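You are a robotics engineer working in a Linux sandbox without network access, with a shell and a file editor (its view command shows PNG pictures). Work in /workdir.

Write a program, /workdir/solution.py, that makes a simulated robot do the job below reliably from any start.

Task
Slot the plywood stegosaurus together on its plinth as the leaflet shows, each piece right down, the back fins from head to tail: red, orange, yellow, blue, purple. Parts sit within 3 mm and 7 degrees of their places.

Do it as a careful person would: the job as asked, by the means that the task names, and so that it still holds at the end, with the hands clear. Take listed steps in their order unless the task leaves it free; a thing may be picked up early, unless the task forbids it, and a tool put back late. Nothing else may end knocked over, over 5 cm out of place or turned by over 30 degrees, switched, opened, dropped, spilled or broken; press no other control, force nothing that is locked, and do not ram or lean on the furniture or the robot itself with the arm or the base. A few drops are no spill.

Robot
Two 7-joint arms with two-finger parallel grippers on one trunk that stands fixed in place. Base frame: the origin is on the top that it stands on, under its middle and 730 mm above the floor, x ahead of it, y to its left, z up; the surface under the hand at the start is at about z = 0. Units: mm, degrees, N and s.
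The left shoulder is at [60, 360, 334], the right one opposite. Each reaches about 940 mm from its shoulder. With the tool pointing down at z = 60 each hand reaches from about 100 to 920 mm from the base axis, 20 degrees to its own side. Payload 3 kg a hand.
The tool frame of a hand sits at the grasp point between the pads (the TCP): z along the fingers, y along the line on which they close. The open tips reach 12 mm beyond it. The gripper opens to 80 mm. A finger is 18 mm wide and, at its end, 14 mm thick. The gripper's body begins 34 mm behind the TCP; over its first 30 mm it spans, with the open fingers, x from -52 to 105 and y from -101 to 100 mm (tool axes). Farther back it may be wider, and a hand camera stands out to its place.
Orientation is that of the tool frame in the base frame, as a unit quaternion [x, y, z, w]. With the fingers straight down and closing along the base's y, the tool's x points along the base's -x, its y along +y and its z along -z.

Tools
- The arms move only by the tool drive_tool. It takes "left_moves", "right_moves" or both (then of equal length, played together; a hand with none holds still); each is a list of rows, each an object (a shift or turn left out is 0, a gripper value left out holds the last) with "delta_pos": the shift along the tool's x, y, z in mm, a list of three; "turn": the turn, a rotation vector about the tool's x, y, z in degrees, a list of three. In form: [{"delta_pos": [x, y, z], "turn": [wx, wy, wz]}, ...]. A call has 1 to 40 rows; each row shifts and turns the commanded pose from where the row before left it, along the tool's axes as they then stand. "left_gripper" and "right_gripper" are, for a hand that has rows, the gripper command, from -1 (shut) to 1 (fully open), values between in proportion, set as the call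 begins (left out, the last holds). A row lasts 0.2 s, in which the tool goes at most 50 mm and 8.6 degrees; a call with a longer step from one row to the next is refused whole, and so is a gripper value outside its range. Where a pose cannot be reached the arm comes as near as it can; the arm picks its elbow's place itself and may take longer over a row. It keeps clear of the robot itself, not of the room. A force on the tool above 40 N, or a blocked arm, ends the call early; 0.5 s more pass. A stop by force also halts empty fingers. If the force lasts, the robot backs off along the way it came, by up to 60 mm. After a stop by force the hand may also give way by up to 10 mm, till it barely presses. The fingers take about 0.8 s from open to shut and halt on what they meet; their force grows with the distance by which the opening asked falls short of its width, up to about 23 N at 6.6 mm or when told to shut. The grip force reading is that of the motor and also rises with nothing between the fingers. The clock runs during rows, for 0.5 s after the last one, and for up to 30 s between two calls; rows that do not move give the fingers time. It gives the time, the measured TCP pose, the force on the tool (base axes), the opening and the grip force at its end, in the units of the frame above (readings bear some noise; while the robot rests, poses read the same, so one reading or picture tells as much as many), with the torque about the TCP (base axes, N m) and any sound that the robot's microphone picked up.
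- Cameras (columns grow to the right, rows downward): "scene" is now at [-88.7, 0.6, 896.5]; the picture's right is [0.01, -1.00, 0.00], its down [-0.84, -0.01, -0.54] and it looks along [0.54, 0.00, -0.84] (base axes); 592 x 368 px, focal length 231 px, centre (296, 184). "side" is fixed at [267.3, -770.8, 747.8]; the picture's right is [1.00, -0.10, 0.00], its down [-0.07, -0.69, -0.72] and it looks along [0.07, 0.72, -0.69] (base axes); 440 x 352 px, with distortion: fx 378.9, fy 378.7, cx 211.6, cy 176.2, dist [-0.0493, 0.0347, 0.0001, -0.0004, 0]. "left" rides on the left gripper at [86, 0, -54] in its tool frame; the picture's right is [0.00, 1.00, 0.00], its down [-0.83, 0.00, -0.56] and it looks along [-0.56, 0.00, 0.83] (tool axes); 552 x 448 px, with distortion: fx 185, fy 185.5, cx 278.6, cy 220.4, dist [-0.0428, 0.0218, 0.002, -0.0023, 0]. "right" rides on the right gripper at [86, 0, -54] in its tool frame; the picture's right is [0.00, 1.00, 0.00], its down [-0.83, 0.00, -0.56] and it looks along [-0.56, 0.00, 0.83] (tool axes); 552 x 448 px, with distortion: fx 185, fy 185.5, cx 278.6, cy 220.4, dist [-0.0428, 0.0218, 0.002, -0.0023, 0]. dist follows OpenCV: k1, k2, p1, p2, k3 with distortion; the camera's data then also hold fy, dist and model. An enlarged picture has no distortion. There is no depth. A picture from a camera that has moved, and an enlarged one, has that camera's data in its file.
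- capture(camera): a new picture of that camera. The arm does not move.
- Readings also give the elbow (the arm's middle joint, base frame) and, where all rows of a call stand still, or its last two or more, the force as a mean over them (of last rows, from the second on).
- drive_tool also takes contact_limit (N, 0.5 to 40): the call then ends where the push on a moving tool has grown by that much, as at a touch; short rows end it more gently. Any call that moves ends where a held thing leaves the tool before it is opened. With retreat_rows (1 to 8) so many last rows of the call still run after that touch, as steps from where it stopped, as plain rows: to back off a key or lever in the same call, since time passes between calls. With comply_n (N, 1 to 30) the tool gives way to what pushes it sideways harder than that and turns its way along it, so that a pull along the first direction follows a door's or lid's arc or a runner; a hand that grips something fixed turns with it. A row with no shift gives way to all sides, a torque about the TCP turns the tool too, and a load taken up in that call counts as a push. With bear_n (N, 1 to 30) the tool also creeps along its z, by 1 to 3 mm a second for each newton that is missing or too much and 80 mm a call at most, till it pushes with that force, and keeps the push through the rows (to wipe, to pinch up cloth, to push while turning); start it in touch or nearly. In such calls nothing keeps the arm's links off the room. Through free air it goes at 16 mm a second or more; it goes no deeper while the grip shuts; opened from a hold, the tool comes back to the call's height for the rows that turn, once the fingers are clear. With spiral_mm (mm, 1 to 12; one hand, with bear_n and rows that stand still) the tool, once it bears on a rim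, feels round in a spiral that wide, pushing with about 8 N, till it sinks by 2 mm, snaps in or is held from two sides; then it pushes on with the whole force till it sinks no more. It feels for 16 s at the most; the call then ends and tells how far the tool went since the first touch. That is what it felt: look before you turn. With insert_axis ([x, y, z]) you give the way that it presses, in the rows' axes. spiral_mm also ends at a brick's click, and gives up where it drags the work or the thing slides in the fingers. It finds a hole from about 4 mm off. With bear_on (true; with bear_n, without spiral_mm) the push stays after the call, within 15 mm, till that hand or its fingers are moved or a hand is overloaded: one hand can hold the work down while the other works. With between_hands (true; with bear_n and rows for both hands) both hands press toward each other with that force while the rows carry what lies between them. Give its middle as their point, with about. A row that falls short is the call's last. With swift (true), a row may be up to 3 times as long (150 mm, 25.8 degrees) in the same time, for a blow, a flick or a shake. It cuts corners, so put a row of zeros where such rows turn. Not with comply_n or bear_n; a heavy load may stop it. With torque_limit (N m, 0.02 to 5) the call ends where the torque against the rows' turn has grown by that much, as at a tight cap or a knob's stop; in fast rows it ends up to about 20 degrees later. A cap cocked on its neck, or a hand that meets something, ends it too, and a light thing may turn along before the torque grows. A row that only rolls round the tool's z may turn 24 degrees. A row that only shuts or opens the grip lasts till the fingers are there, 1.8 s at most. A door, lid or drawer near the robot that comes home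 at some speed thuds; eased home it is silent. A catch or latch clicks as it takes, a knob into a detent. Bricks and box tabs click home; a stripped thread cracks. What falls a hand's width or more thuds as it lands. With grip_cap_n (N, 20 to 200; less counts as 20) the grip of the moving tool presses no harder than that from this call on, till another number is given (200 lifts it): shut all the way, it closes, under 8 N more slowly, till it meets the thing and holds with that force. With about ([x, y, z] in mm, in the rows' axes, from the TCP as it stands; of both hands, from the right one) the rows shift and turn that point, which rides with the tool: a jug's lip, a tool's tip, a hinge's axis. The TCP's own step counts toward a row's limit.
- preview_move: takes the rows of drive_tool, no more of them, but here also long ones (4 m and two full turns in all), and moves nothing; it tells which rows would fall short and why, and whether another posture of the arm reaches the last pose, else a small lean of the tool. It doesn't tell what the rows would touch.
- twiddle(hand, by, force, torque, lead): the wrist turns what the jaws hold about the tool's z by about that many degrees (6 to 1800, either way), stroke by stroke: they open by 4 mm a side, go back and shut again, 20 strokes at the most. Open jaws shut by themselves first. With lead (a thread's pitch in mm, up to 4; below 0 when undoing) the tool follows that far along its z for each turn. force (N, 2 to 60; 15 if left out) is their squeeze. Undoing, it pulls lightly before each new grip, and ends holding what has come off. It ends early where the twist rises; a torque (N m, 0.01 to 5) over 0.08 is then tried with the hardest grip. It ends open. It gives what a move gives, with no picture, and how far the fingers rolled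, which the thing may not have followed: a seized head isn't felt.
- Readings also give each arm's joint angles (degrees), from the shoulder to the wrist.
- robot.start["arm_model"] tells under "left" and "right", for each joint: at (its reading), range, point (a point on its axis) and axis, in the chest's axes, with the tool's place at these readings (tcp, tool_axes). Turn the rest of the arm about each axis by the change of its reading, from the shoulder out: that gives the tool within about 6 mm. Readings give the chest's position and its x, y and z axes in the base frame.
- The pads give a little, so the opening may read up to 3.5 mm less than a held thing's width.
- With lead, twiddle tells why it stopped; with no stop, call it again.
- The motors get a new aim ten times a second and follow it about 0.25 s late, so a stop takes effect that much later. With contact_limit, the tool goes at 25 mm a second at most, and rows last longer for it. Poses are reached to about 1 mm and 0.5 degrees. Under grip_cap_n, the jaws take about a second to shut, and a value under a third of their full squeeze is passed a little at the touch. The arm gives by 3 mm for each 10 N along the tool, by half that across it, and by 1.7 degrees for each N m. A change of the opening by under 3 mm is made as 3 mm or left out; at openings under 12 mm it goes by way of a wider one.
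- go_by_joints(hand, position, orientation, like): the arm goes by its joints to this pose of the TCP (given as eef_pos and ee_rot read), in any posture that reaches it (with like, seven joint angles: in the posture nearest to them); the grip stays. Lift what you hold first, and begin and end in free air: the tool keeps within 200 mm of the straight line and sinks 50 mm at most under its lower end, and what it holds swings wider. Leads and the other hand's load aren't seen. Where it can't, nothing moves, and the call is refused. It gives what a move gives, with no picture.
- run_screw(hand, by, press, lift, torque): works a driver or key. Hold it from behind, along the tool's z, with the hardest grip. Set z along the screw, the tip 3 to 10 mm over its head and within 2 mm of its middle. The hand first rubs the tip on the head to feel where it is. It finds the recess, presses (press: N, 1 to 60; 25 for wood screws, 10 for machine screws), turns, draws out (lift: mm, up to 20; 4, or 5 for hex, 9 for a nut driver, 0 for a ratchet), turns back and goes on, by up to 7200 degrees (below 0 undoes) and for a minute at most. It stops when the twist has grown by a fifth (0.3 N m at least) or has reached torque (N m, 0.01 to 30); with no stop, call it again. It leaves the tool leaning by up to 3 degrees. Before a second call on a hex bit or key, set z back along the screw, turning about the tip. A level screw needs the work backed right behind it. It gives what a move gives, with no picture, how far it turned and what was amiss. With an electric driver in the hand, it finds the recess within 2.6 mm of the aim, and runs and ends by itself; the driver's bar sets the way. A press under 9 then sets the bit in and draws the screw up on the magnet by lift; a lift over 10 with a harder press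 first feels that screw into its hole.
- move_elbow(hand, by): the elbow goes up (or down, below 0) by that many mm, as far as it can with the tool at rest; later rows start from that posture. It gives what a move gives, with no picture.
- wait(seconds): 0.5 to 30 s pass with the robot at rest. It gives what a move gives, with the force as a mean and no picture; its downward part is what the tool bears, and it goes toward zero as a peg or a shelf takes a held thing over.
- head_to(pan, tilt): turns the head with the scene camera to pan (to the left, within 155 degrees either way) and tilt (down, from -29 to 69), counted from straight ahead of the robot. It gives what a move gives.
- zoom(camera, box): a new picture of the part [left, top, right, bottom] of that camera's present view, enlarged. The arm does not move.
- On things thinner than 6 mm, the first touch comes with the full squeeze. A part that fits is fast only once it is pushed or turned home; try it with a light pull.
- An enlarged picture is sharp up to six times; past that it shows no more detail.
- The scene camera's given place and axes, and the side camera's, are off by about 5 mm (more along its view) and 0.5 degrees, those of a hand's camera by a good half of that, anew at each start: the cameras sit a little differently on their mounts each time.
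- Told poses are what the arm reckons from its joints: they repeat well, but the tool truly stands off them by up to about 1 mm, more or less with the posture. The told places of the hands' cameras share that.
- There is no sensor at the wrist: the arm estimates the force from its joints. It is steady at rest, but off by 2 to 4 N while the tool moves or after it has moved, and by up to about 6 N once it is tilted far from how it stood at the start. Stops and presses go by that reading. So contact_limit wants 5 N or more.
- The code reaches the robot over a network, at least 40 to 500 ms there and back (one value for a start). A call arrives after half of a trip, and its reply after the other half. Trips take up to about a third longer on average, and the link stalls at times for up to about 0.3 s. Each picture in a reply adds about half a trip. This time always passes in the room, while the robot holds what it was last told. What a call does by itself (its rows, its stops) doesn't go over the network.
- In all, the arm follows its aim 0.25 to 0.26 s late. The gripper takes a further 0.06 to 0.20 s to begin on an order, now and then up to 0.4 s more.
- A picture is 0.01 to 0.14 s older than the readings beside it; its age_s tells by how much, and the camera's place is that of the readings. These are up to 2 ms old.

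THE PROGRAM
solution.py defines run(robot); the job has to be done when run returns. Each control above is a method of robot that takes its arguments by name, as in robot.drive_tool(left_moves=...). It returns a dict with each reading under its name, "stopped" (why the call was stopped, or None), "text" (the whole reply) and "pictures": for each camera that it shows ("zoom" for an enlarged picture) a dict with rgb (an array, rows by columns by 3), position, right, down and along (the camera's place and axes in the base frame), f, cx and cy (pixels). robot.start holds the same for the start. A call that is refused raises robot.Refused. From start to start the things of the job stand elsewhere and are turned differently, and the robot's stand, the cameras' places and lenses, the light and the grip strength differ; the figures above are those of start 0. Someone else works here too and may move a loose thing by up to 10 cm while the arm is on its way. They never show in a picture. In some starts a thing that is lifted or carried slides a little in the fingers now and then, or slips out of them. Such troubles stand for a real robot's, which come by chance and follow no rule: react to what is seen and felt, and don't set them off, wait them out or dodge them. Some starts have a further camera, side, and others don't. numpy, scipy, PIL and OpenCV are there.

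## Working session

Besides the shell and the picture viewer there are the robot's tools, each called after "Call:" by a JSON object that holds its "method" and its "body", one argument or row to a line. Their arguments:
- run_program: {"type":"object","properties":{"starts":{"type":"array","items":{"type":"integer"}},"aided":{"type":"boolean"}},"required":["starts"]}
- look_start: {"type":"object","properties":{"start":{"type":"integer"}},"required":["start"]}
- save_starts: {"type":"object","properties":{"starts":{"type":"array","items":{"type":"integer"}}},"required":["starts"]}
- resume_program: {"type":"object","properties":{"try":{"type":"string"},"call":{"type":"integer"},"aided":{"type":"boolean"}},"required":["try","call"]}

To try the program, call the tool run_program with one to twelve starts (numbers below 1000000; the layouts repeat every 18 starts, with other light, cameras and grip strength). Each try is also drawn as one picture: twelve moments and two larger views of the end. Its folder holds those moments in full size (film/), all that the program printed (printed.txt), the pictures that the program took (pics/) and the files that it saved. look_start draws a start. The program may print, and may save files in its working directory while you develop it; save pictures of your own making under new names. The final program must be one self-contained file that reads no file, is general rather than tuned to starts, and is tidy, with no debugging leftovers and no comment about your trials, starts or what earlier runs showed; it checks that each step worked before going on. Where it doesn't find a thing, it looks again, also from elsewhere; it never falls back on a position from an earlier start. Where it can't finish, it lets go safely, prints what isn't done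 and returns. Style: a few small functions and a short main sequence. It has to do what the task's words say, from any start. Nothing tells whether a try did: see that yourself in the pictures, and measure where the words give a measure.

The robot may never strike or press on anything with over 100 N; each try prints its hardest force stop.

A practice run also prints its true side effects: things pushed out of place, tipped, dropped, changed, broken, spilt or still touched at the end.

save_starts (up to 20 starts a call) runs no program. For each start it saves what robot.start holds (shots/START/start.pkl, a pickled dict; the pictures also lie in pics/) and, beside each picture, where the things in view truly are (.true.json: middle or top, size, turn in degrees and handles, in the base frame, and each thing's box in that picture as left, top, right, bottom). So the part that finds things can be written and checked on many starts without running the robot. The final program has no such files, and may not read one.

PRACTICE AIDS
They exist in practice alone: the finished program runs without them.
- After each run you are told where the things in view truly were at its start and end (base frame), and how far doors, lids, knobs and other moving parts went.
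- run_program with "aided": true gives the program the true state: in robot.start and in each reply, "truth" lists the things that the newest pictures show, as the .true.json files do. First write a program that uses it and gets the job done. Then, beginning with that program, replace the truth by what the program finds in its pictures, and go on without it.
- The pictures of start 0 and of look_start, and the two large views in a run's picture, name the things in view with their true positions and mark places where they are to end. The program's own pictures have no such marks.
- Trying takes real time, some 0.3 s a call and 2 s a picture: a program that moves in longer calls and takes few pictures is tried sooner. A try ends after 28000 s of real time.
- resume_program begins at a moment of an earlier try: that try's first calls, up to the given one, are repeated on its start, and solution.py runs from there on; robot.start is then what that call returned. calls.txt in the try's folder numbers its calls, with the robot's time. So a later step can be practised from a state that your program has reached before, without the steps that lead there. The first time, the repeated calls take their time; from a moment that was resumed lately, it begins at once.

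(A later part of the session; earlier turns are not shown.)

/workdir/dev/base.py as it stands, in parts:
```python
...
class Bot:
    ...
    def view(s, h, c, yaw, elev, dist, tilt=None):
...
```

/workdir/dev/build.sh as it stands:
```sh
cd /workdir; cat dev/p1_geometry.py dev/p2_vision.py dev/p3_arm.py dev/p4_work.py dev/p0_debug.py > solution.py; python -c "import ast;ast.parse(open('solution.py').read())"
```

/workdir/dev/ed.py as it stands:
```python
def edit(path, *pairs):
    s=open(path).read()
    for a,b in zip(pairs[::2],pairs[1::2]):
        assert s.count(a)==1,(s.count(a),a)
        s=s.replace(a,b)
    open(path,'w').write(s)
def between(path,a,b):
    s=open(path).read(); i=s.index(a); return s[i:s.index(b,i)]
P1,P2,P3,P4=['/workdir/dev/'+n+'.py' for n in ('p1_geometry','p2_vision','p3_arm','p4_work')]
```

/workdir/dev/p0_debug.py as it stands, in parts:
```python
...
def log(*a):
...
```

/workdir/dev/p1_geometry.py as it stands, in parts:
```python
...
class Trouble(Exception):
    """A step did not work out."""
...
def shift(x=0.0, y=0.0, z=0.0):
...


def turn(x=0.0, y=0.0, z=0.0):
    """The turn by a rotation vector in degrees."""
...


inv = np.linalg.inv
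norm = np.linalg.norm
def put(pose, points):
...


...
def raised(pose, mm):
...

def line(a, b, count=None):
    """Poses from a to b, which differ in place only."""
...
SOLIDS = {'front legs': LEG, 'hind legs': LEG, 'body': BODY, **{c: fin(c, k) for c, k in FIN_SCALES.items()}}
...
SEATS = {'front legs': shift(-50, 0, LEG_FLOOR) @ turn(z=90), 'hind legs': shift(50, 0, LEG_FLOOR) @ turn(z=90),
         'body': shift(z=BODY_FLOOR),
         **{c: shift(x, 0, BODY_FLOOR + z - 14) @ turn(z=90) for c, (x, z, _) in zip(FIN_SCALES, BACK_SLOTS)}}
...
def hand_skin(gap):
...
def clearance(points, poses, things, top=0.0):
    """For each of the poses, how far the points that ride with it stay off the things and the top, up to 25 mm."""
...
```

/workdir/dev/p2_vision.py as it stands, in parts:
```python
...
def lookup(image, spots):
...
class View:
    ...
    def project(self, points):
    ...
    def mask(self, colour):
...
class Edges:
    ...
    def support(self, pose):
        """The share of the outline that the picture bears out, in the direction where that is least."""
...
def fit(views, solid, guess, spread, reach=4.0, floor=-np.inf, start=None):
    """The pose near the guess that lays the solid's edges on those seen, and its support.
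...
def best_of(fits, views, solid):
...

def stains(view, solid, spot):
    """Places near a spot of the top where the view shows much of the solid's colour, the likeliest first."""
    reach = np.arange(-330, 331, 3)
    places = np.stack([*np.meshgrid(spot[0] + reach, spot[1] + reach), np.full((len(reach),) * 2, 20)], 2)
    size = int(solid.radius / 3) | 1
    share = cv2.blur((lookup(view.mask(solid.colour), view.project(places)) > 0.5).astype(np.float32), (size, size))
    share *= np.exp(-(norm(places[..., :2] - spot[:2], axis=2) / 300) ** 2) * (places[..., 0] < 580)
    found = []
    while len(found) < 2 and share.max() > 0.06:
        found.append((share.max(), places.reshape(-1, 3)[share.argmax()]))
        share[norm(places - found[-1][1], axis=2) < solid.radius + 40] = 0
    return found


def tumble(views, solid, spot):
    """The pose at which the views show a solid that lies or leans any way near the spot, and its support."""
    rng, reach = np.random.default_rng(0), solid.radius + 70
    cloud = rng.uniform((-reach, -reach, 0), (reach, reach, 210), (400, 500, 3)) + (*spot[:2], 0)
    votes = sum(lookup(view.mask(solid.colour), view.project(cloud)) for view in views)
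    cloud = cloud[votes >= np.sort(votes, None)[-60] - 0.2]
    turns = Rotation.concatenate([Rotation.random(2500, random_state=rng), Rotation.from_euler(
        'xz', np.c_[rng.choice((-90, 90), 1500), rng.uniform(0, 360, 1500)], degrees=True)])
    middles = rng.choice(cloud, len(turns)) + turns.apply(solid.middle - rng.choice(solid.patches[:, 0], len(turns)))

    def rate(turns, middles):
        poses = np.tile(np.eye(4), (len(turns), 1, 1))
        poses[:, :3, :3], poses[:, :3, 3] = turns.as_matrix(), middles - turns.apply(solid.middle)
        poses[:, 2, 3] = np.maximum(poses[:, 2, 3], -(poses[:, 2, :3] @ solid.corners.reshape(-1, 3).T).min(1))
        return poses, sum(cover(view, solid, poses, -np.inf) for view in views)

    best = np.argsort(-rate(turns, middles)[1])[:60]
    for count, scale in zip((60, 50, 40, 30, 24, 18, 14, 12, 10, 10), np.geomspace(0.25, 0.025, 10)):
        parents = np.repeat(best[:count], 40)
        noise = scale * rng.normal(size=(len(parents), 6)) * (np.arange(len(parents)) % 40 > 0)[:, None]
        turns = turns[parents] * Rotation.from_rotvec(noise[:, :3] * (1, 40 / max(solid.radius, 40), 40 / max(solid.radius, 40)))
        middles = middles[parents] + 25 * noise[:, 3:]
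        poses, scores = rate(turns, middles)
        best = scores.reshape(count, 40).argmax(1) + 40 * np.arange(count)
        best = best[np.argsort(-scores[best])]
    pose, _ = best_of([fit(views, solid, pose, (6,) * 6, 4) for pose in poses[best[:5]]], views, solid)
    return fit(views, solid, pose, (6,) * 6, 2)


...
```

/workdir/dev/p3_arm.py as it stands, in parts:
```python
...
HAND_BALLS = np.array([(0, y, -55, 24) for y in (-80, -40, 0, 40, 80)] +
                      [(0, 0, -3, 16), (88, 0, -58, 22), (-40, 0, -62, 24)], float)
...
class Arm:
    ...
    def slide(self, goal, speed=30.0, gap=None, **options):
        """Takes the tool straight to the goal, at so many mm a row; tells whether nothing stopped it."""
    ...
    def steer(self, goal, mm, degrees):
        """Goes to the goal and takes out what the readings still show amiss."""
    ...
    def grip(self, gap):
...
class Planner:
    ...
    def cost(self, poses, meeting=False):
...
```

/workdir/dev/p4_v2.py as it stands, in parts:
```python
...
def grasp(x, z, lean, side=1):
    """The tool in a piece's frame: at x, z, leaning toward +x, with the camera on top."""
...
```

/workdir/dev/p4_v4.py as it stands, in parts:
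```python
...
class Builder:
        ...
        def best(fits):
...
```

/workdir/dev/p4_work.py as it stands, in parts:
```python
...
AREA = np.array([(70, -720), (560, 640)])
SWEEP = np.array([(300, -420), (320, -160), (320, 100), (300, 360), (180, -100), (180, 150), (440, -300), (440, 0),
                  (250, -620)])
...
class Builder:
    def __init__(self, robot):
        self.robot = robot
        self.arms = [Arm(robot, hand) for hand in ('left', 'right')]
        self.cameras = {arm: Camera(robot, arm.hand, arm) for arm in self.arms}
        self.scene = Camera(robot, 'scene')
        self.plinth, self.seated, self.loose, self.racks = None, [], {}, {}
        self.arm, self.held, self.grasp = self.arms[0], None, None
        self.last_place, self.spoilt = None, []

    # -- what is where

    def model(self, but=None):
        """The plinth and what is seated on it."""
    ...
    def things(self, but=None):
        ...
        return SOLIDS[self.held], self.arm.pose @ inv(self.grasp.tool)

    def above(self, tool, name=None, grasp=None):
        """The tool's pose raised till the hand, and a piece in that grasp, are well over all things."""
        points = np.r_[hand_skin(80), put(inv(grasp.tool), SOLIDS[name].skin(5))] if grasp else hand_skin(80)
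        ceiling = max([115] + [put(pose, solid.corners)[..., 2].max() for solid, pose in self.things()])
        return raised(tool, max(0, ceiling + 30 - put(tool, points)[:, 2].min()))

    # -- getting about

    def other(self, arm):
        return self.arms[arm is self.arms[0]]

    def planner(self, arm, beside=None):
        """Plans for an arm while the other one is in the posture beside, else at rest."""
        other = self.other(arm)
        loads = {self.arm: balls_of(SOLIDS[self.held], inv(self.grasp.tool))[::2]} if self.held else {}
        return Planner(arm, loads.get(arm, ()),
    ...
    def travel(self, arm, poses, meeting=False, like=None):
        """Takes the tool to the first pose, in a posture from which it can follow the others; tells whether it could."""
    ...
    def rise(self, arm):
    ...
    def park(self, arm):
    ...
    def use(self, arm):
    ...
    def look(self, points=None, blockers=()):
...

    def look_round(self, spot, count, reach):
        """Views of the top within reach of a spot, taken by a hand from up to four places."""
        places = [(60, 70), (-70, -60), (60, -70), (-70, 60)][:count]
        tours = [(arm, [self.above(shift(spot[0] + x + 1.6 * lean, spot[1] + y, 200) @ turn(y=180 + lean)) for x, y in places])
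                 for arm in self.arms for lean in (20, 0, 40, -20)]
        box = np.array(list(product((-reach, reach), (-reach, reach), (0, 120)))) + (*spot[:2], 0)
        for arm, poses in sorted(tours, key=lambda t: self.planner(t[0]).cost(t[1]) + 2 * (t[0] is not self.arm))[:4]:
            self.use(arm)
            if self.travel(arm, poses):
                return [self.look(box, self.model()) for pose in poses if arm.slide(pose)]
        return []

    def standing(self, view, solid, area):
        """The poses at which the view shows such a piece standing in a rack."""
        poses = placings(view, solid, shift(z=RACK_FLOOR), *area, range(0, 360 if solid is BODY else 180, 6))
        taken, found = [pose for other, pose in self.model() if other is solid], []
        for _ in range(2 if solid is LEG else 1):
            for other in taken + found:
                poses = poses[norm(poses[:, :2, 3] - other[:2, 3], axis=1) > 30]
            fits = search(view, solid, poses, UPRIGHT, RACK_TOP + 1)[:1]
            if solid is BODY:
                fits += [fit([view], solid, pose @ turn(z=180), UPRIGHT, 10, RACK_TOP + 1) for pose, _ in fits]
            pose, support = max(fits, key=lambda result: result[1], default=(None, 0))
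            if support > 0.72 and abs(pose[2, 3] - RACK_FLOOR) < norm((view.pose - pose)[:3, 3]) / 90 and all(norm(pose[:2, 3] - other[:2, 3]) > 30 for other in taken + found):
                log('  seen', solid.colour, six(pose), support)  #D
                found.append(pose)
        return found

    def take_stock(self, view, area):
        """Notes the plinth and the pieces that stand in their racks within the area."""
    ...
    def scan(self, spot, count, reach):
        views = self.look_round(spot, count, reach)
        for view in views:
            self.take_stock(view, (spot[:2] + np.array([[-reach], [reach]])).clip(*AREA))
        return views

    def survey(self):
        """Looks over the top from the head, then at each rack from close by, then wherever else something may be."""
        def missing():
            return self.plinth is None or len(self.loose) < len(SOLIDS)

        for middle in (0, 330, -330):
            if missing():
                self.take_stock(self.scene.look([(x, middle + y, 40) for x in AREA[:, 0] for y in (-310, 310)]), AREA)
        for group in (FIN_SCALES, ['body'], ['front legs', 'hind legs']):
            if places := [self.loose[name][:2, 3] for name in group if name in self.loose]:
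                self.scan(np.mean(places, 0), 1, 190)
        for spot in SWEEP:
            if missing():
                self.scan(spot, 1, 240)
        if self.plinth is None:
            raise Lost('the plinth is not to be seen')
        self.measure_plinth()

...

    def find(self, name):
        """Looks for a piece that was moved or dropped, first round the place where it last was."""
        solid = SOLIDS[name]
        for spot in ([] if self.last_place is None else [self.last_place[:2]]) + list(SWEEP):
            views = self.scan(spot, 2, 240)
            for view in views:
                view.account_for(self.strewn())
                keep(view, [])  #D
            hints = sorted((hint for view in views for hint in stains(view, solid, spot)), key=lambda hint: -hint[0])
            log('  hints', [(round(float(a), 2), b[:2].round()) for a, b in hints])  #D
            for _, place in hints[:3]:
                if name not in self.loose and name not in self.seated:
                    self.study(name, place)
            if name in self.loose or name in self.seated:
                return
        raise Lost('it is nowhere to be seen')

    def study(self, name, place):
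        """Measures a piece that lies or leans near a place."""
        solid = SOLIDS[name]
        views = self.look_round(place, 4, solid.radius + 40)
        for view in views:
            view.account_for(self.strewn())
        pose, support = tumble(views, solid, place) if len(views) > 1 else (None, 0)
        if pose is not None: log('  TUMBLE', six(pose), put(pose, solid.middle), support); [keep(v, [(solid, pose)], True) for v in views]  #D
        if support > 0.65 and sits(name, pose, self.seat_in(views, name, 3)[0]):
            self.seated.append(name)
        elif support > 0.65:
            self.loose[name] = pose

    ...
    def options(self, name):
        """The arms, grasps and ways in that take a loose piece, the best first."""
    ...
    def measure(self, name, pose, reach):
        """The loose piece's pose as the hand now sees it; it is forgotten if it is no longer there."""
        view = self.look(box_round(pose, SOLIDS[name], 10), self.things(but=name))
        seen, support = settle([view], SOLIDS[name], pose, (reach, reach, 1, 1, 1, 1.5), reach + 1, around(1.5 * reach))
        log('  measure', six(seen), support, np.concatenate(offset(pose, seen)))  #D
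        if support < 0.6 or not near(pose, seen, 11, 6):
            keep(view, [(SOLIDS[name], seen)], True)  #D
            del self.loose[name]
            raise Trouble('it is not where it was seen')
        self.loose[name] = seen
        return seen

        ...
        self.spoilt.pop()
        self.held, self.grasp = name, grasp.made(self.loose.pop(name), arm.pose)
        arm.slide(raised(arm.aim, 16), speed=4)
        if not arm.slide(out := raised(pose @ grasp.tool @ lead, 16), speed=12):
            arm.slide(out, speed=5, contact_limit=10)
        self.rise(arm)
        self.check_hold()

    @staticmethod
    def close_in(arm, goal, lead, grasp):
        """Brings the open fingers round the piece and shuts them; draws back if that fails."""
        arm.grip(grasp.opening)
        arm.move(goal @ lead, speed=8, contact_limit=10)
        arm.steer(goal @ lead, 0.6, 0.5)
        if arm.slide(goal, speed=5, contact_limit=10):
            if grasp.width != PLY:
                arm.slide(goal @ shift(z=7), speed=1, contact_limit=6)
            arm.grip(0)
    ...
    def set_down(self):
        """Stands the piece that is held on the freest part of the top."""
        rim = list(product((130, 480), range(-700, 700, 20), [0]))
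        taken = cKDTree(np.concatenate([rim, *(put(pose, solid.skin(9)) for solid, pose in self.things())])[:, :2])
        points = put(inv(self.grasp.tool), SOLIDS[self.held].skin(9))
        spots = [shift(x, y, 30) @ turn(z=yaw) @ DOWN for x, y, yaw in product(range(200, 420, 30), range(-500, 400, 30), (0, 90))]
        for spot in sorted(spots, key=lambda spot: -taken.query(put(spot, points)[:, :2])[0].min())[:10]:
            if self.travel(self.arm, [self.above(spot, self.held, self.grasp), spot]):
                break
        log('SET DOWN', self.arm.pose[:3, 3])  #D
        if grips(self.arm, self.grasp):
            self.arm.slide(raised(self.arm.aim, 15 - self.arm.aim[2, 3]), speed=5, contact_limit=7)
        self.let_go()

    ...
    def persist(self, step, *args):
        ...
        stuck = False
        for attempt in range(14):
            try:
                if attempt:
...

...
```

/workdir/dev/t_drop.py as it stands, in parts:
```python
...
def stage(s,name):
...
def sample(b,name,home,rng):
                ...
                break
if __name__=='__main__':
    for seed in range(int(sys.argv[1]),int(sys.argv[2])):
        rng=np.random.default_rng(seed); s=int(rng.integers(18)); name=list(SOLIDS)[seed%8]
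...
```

```bash
cd /workdir; python - <<'EOF'
exec(open('dev/ed.py').read())
edit(P4,
between(P4,'    def look_round(self','    def standing('),'''    def look_round(self, spot, count, reach):
        """Views of the top within reach of a spot, taken by a hand from up to four places, over it or else beside it."""
        places = [(60, 70), (-70, -60), (60, -70), (-70, 60)][:count]
        box = np.array(list(product((-reach, reach), (-reach, reach), (0, 120)))) + (*spot[:2], 0)
        over = [shift(1.6 * lean) @ turn(y=180 + lean) for lean in (20, 0, 40, -20)]
        beside = [turn(z=yaw) @ shift(-170) @ turn(y=190) for yaw in range(0, 360, 45)]
        for stances in (over, beside):
            tours = [(arm, [self.above(shift(spot[0] + x, spot[1] + y, 200) @ stance) for x, y in places])
                     for arm in self.arms for stance in stances]
            costs = [self.planner(arm).cost(poses) + 2 * (arm is not self.arm) for arm, poses in tours]
            for arm, poses in (tours[i] for i in np.argsort(costs, kind='stable')[:3] if costs[i] < 40):
                self.use(arm)
                if self.travel(arm, poses):
                    return [self.look(box, self.model()) for pose in poses if arm.slide(pose)]
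        return []

    def overview(self, middle):
        """The head's view of a strip across the top."""
        return self.scene.look(list(product((-60, 640), (middle - 310, middle + 310), [40])), self.model())

''',
"self.take_stock(self.scene.look([(x, middle + y, 40) for x in AREA[:, 0] for y in (-310, 310)]), AREA)","self.take_stock(self.overview(middle), AREA)",
between(P4,'    def find(self, name):','            for view in views:\n                view.account_for'),'''    def sightings(self):
        """Views round the place where a piece last was, then of all the top from the head, then from the hands."""
        if self.last_place is not None:
            yield self.last_place, self.scan(self.last_place[:2], 2, 240)
        for middle in (0, 330, -330):
            self.park(self.arm)
            yield np.array([300, middle]), [self.overview(middle)]
        for spot in SWEEP:
            yield spot, self.scan(spot, 2, 240)

    def find(self, name):
        """Looks for a piece that was moved or dropped."""
        solid = SOLIDS[name]
        for spot, views in self.sightings():
''',
"for hint in stains(view, solid, spot)), key","for hint in stains(view, solid, spot, self.plinth[1, 3])), key",
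"pose, support = tumble(views, solid, place) if len(views) > 1","pose, support = tumble(views, solid, place, self.plinth @ SEATS[name]) if len(views) > 1",
'''    # -- getting about
''','''    def room(self, points, but=None):
        """For each set of points, how far it keeps from the other things, the robot and the leaflet, seen from above."""
        taken = cKDTree(np.concatenate([put(pose, solid.skin(9))[:, :2] for solid, pose in self.things(but)]))
        flat = np.asarray(points)[..., :2]
        bases = [norm(flat - arm.base[0, :2], axis=-1) - 120 for arm in self.arms]
        return np.min([taken.query(flat)[0], *bases, flat[..., 0] - 70, 500 - flat[..., 0], 650 - abs(flat[..., 1])], 0).min(-1)

    # -- getting about
''',
between(P4,'        rim = list(product((130, 480)','        points = put(inv(self.grasp.tool), SOLIDS[self.held].skin(9))'),'',
between(P4,'        for spot in sorted(spots, key','            if self.travel(self.arm, [self.above(spot'),'''        for spot in (spots[i] for i in np.argsort(-self.room([put(spot, points) for spot in spots]))[:10]):
''',
'''            del self.loose[name]
            raise Trouble('no hand gets at it')''','''            self.drag(name)
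            raise Trouble('no hand gets at it')''',
'''    @staticmethod
    def close_in(''','''    def presses(self, name):
        """Poses of the shut fingers' tips on top of a loose piece with the hand clear of all else, the best first."""
        solid, pose = SOLIDS[name], self.loose[name]
        points, faces = solid.patches.transpose(1, 0, 2)
        tops = put(pose, points[faces @ pose[2, :3] > 0.5 * norm(faces, axis=1)])
        presses = np.array([shift(*top) @ turn(z=yaw) @ turn(y=180 + lean) @ shift(9 * np.sign(lean), 0, -9.5)
                            for top, yaw, lean in product(tops[::len(tops) // 20 + 1], range(0, 360, 30), (0, 20, -20, 38))])
        presses = presses[clearance(hand_skin(0), raised(presses, 4), self.things()) > 2]
        hands = presses[:, None, :3, 3] + HAND_BALLS[:, :3] @ presses[:, :3, :3].transpose(0, 2, 1)
        merit = self.room(hands, name).clip(None, 20) - norm(presses[:, :3, 3] - put(pose, solid.middle), axis=1) / 3
        return presses[np.argsort(-merit - self.rng.uniform(0, 15, len(merit)))]

    def drags(self, name):
        """The arms and the tool's ways that draw a loose piece into the open, the best first."""
        skin, others, here = put(self.loose[name], SOLIDS[name].skin(5)), self.things(but=name), np.eye(4)
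        steps = [turn(z=a) @ shift(length) @ turn(z=-a) for length, a in product((40, 80, 130, 190), range(0, 360, 20))]
        least = min(0, clearance(skin, here, others)) - 1.5
        steps = [step for step in steps if clearance(skin, line(here, step), others).min() > least]
        lacks = [max(0, 70 - self.room(put(step, skin), name)) + norm(step[:3, 3]) / 15 for step in steps]
        drags = []
        for press in self.presses(name)[:60]:
            top = self.above(press)
            for i in np.argsort(lacks)[:12]:
                end = steps[i] @ press
                way = line(top, press) + line(press, end) + line(end, steps[i] @ top)
                if len(drags) < 8 and clearance(hand_skin(0), way, others).min() > 1.5:
                    costs = [self.planner(arm).cost([top, *line(press, end, 3)]) + lacks[i] / 3 for arm in self.arms]
                    drags += [(cost, arm, (top, press, end)) for cost, arm in zip(costs, self.arms) if cost < np.inf]
                    break
        drags.sort(key=lambda drag: drag[0])
        log('DRAGS', name, [(round(float(d[0]), 1), d[1].hand[0], (d[2][2] - d[2][1])[:2, 3].round()) for d in drags[:3]])  #D
        return [drag[1:] for drag in drags]

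    def drag(self, name):
        """Draws a piece that no hand gets at into the open, under the tips of the shut fingers."""
        for arm, (top, press, end) in self.drags(name):
            self.use(arm)
            if self.travel(arm, [top, press, end]):
                arm.grip(0)
                self.last_place = end[:3, 3]
                if arm.slide(raised(press, 12), speed=5, contact_limit=10):
                    arm.steer(raised(press, 12), 1, 1)
                    arm.slide(raised(arm.aim, -18), speed=1, contact_limit=5)
                    log('  pressed', arm.pose[2, 3] - press[2, 3], arm.force)  #D
                    arm.slide(shift(*(end - press)[:3, 3]) @ raised(arm.aim, -1.5), speed=5, contact_limit=15)
                    log('  dragged', (arm.pose - end)[:3, 3], arm.force)  #D
                self.rise(arm)
                break
        del self.loose[name]

    @staticmethod
    def close_in(''',
"self.last_place, self.spoilt = None, []\n\n    # -- what is where","self.last_place, self.spoilt = None, []\n        self.rng = np.random.default_rng(0)\n\n    # -- what is where",
'for attempt in range(14):','for attempt in range(20):')
edit(P2,between(P2,'def stains(','def tumble('),'''def stains(view, solid, spot, leaflet_y):
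    """Places near a spot of the top where the view shows much of the solid's colour, the likeliest first.

    Places far off and to the left of leaflet_y are left out: the leaflet shows the same colours.
    """
    reach = np.arange(-420, 421, 3)
    places = np.stack([*np.meshgrid(spot[0] + reach, spot[1] + reach), np.full((len(reach),) * 2, 20)], 2)
    size = int(solid.radius / 3) | 1
    share = cv2.blur((lookup(view.mask(solid.colour), view.project(places)) > 0.5).astype(np.float32), (size, size))
    share *= np.exp(-(norm(places[..., :2] - spot[:2], axis=2) / 450) ** 2)
    share *= (places[..., 0] > -110) & (places[..., 0] < np.where(places[..., 1] > leaflet_y, 560, 740))
    found = []
    while len(found) < 2 and share.max() > 0.05:
        found.append((share.max(), places.reshape(-1, 3)[share.argmax()]))
        share[norm(places - found[-1][1], axis=2) < solid.radius + 40] = 0
    return found


''','def tumble(views, solid, spot):','def tumble(views, solid, spot, seat):',
'lies or leans any way near the spot, and its support.','lies or leans any way near the spot, or is in its seat."""\n    """',
'''    pose, _ = best_of([fit(views, solid, pose, (6,) * 6, 4) for pose in poses[best[:5]]], views, solid)
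''','''    flips = [poses[best[0]] @ shift(*solid.middle) @ turn(*axis) @ shift(*-solid.middle) for axis in 180 * np.eye(3)]
    pose, _ = best_of([fit(views, solid, pose, (6,) * 6, 4) for pose in (*poses[best[:5]], *flips, seat)], views, solid)
''')
edit(P2,'''or is in its seat."""
    """"""''','''or is in its seat."""''')
EOF
sh dev/build.sh; cat > dev/t_drag.py <<'EOF'
exec(open('/workdir/dev/t_drop.py').read().split("if __name__=='__main__':\n    for seed")[0])
for seed in map(int,sys.argv[1:]):
    rng=np.random.default_rng(seed); s=int(rng.integers(18)); name=list(SOLIDS)[seed%8]
    b,home=stage(s,name); p,kind=sample(b,name,home,rng); b.loose[name]=p; row=f'{seed} {s} {name.split()[0]} {kind} {put(p,SOLIDS[name].middle)[:2].round()}'
    for k in range(3):
        L=[]; log=lambda *a: L.append(a); t=time.time(); d=b.drags(name)
        if not d: row+=f' NODRAG({len(b.presses(name))}) {time.time()-t:.0f}s'; break
        step=(d[0][1][2]-d[0][1][1])[:3,3]; row+=f' drag {L[-1][2][0]} {time.time()-t:.0f}s'.replace('array','')
        p=shift(*step)@p; low=raised(p,-put(p,SOLIDS[name].skin(5))[:,2].min()+.1)
        b.loose[name]=p=low if clearance(SOLIDS[name].skin(5),low,b.things(name),-9)>-1 else p
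        o=b.options(name); row+=f' -> {L[-1][3][:1]}'
        if o: break
    print(row,flush=True)
EOF
(timeout 560 python dev/t_drag.py 3 5 6 7 9 11 14 43 48 51 67 > /tmp/o1.txt 2>&1 &  timeout 560 python dev/t_drag.py 68 78 83 87 94 97 99 103 107 115 116 117 126 > /tmp/o2.txt 2>&1; wait); cat /tmp/o1.txt /tmp/o2.txt
```

```text
3 14 red flat30 [255.  61.] NODRAG(14) 6s
5 12 yellow flat0 [ 140. -247.] drag (29.7, 'r', ([-14.,  79.])) 23s -> [(32.8, 'l', 39)]
6 8 blue flat0 [   3. -144.] drag (68.1, 'r', ([122.,  44.])) 22s -> [(34.0, 'r', 39)]
7 17 purple up30 [ 196. -118.] NODRAG(43) 14s
9 7 hind up0 [110. 177.] drag (18.1, 'l', ([146., 122.])) 3s -> [(2.6, 'l', 9)]
11 2 red flat0 [ 384. -340.] drag (2.3, 'r', ([ 14., -79.])) 4s -> [(28.1, 'r', 39)]
14 2 blue flat30 [336. -36.] NODRAG(4) 5s
43 9 red flat0 [ 196. -283.] NODRAG(72) 27s
48 2 front flat30 [328. -24.] drag (38.2, 'l', ([-190.,    0.])) 19s -> [(28.0, 'l', 23)]
51 6 red up24 [ 223. -364.] drag (14.1, 'r', ([179., -65.])) 28s -> [(2.0, 'r', 9)]
67 14 red flat0 [ 178. -280.] drag (37.9, 'r', ([ 7., 39.])) 27s -> [] drag (19.5, 'r', ([-40.,  69.])) 19s -> [(60.3, 'r', 39)]
68 8 orange flat0 [ 178. -248.] drag (70.6, 'r', ([-40.,  69.])) 28s -> [] drag (30.0, 'l', ([-20.,  35.])) 21s -> [] drag (19.8, 'l', ([ 7., 39.])) 10s -> [(28.7, 'l', 39)]
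78 13 blue flat30 [256. -52.] drag (49.3, 'l', ([ -65., -113.])) 6s -> [(63.0, 'l', 39)]
83 13 red flat0 [ 180. -230.] drag (5.8, 'r', ([-14.,  79.])) 4s -> [(63.3, 'l', 39)]
87 11 purple flat30 [333.   2.] NODRAG(3) 4s
94 0 blue flat30 [230. -82.] NODRAG(30) 12s
97 2 hind flat30 [303.  63.] drag (10.7, 'l', ([ 33., 187.])) 3s -> [(28.0, 'r', 23)]
99 17 red flat0 [ 209. -172.] drag (26.6, 'r', ([-38., -14.])) 20s -> [] drag (51.7, 'l', ([ 20., -35.])) 23s -> [(83.1, 'l', 39)]
103 9 purple up0 [278. -92.] NODRAG(7) 7s
107 1 red flat0 [ 197. -310.] drag (59.2, 'r', ([-65., 113.])) 44s -> [(69.0, 'l', 39)]
115 11 red up24 [ 202. -303.] drag (13.5, 'r', ([179.,  65.])) 9s -> [(1.0, 'l', 9)]
116 4 orange flat0 [ 295. -292.] drag (17.1, 'r', ([ -23., -128.])) 5s -> [(33.0, 'r', 39)]
117 2 yellow up0 [ 141. -269.] drag (47.2, 'r', ([-7., 39.])) 14s -> [] drag (19.1, 'r', ([20., 35.])) 5s -> [] drag (23.1, 'r', ([-7., 39.])) 3s -> [(16.5, 'r', 9)]
126 5 blue flat30 [231. 136.] NODRAG(33) 12s
```

```bash
cd /workdir && ls && ls dev && wc -l dev/p*.py solution.py && cat dev/build.sh && cat dev/p0_debug.py && cat dev/p5_inject.py
```

```text
dev
pics
runs
shots
solution.py
start0
base.py
build.sh
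ed.py
geo.py
kin.py
layouts.py
lib.py
mont.py
mounts.pkl
p0_debug.py
p1_geometry.py
p2_v4.py
p2_vision.py
p3_arm.py
p3_v3.py
p3_v4.py
p4_exp.py
p4_v1.py
p4_v2.py
p4_v3.py
p4_v4.py
p4_work.py
p5_inject.py
pm.py
rect.py
solution_023.py
sum.sh
t_b3.py
t_body.py
t_boxes.py
t_bundle.py
t_bundle2.py
t_cal.py
t_cal2.py
t_choose.py
t_clear.py
t_col.py
t_drag.py
t_drop.py
t_fing.py
t_hand.py
t_hold.py
t_hold2.py
t_hold3.py
t_hold4.py
t_k.py
t_mask.py
t_mouth.py
t_opt.py
t_pad.py
t_plan.py
t_rack.py
t_survey.py
t_told.py
t_x.py
v6.py
    27 dev/p0_debug.py
   237 dev/p1_geometry.py
   303 dev/p2_v4.py
   325 dev/p2_vision.py
   219 dev/p3_arm.py
   206 dev/p3_v3.py
   215 dev/p3_v4.py
    33 dev/p4_exp.py
   293 dev/p4_v1.py
   322 dev/p4_v2.py
   596 dev/p4_v3.py
   644 dev/p4_v4.py
   765 dev/p4_work.py
    39 dev/p5_inject.py
    10 dev/pm.py
  1573 solution.py
  5807 total
cd /workdir; cat dev/p1_geometry.py dev/p2_vision.py dev/p3_arm.py dev/p4_work.py dev/p0_debug.py > solution.py; python -c "import ast;ast.parse(open('solution.py').read())"

# DEBUG
import time,pickle,warnings
warnings.simplefilter('ignore')
_RAW=False
_ALL={**SOLIDS,'plinth':PLINTH,'finger':FINGER,'palm':PALM,'tip':TIP,**{f'hand{i}':h for i,h in enumerate(HAND)},**{f'rack{i}':h for i,h in enumerate(RACKS.values())}}
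def _name(s): return next(k for k,v in _ALL.items() if v is s)
_init=View.__init__
def _i(self,picture,white,*a):
    self.picture={k:v for k,v in picture.items()}; self.white=white; _init(self,picture,white,*a)
View.__init__=_i
np.set_printoptions(suppress=True, linewidth=200, precision=2)
_LOG = open('log.txt', 'w'); _N = [0]
def log(*a):
    print(*[round(float(x), 2) if isinstance(x, (float, np.floating)) else x for x in a], file=_LOG, flush=True)
def six(p): return np.r_[p[:3,3],Rotation.from_matrix(p[:3,:3]).as_euler('xyz',degrees=True)]
def keep(view,items,raw=False):
    sc=1
    im=np.clip(170*np.clip(view.image,0,9)**.8,0,255).astype(np.uint8)[:448,:,::-1].copy()
    for it in items:
        solid,pose=it[:2]; e=Edges(view,solid,pose,.5,*it[2:])
        if not len(e.weights): continue
        for q,w,m,k in zip(view.project(put(pose,e.points)),e.weights/(e.lengths+1e-9),e.misses(pose),e.scale):
            cv2.circle(im,(int(q[0]+.5),int(q[1]+.5)),1,(255,255,255) if w>.1 and abs(m)<.8+.25*k else (255,0,255),-1)
    _N[0]+=1
    if _RAW or raw: pickle.dump(dict(picture=view.picture,white=view.white,pose=view.pose,blockers=[(_name(s),p) for s,p in view.blockers],items=[(_name(i[0]),*i[1:]) for i in items]),open(f'k{_N[0]:03d}.pkl','wb'))
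    cv2.imwrite(f'k{_N[0]:03d}.jpg',im[::-1,::-1]); print(f'      (k{_N[0]})',file=_LOG,flush=True)

# INJECT
import zlib
_run = run
def run(robot):
    rng = np.random.default_rng(zlib.crc32(robot.start['pictures']['scene']['rgb'].tobytes()))
    plan = {n: rng.choice(MODES) for n in SOLIDS if rng.random() < CHANCE.get(n, CHANCE['*'])}
    log('PLAN', plan)
    state = {}
    def drop(b, mode):
        if b.held and plan.get(b.held) == mode:
            del plan[b.held]
            log('INJECT', b.held, mode, b.arm.pose[:3, 3])
            if mode == 'slide':
                b.arm.slide(b.arm.aim); b.grasp = b.grasp._replace(tool=b.grasp.tool @ shift(1, 0, -1.5) @ turn(y=rng.choice((-6, 6)))); return
            b.arm.grip(14); b.arm.slide(b.arm.aim); b.arm.grip(0); b.arm.slide(b.arm.aim)
            raise Trouble('injected drop')
    carry, sight, swing, rise = Builder.carry, Builder.sight, Arm.swing, Builder.rise
    def c(self, name):
        state['b'] = self; drop(self, 'top'); state['carry'] = True
        try: return carry(self, name)
        finally: state['carry'] = False
    def sw(self, posture):
        b = state.get('b')
        if state.get('carry') and self is b.arm and plan.get(b.held) == 'way':
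            swing(self, self.posture + rng.uniform(.3, 1) * (posture - self.posture)); drop(b, 'way')
        return swing(self, posture)
    def s(self, name, flip, reach):
        drop(self, 'seat' if reach > 3 else 'low')
        if reach > 3: drop(self, 'slide')
        if reach > 3 and name != 'body' and rng.random() < FACE: self.check_face()
        return sight(self, name, flip, reach)
    def r(self, arm):
        if arm is self.arm and self.held and plan.get(self.held) == 'lift':
            goal = self.above(arm.aim, self.held, self.grasp)
            arm.slide(raised(arm.aim, rng.uniform(.2, 1) * (goal - arm.aim)[2, 3])); drop(self, 'lift')
        return rise(self, arm)
    Builder.carry, Builder.sight, Arm.swing, Builder.rise = c, s, sw, r
    _run(robot)
```

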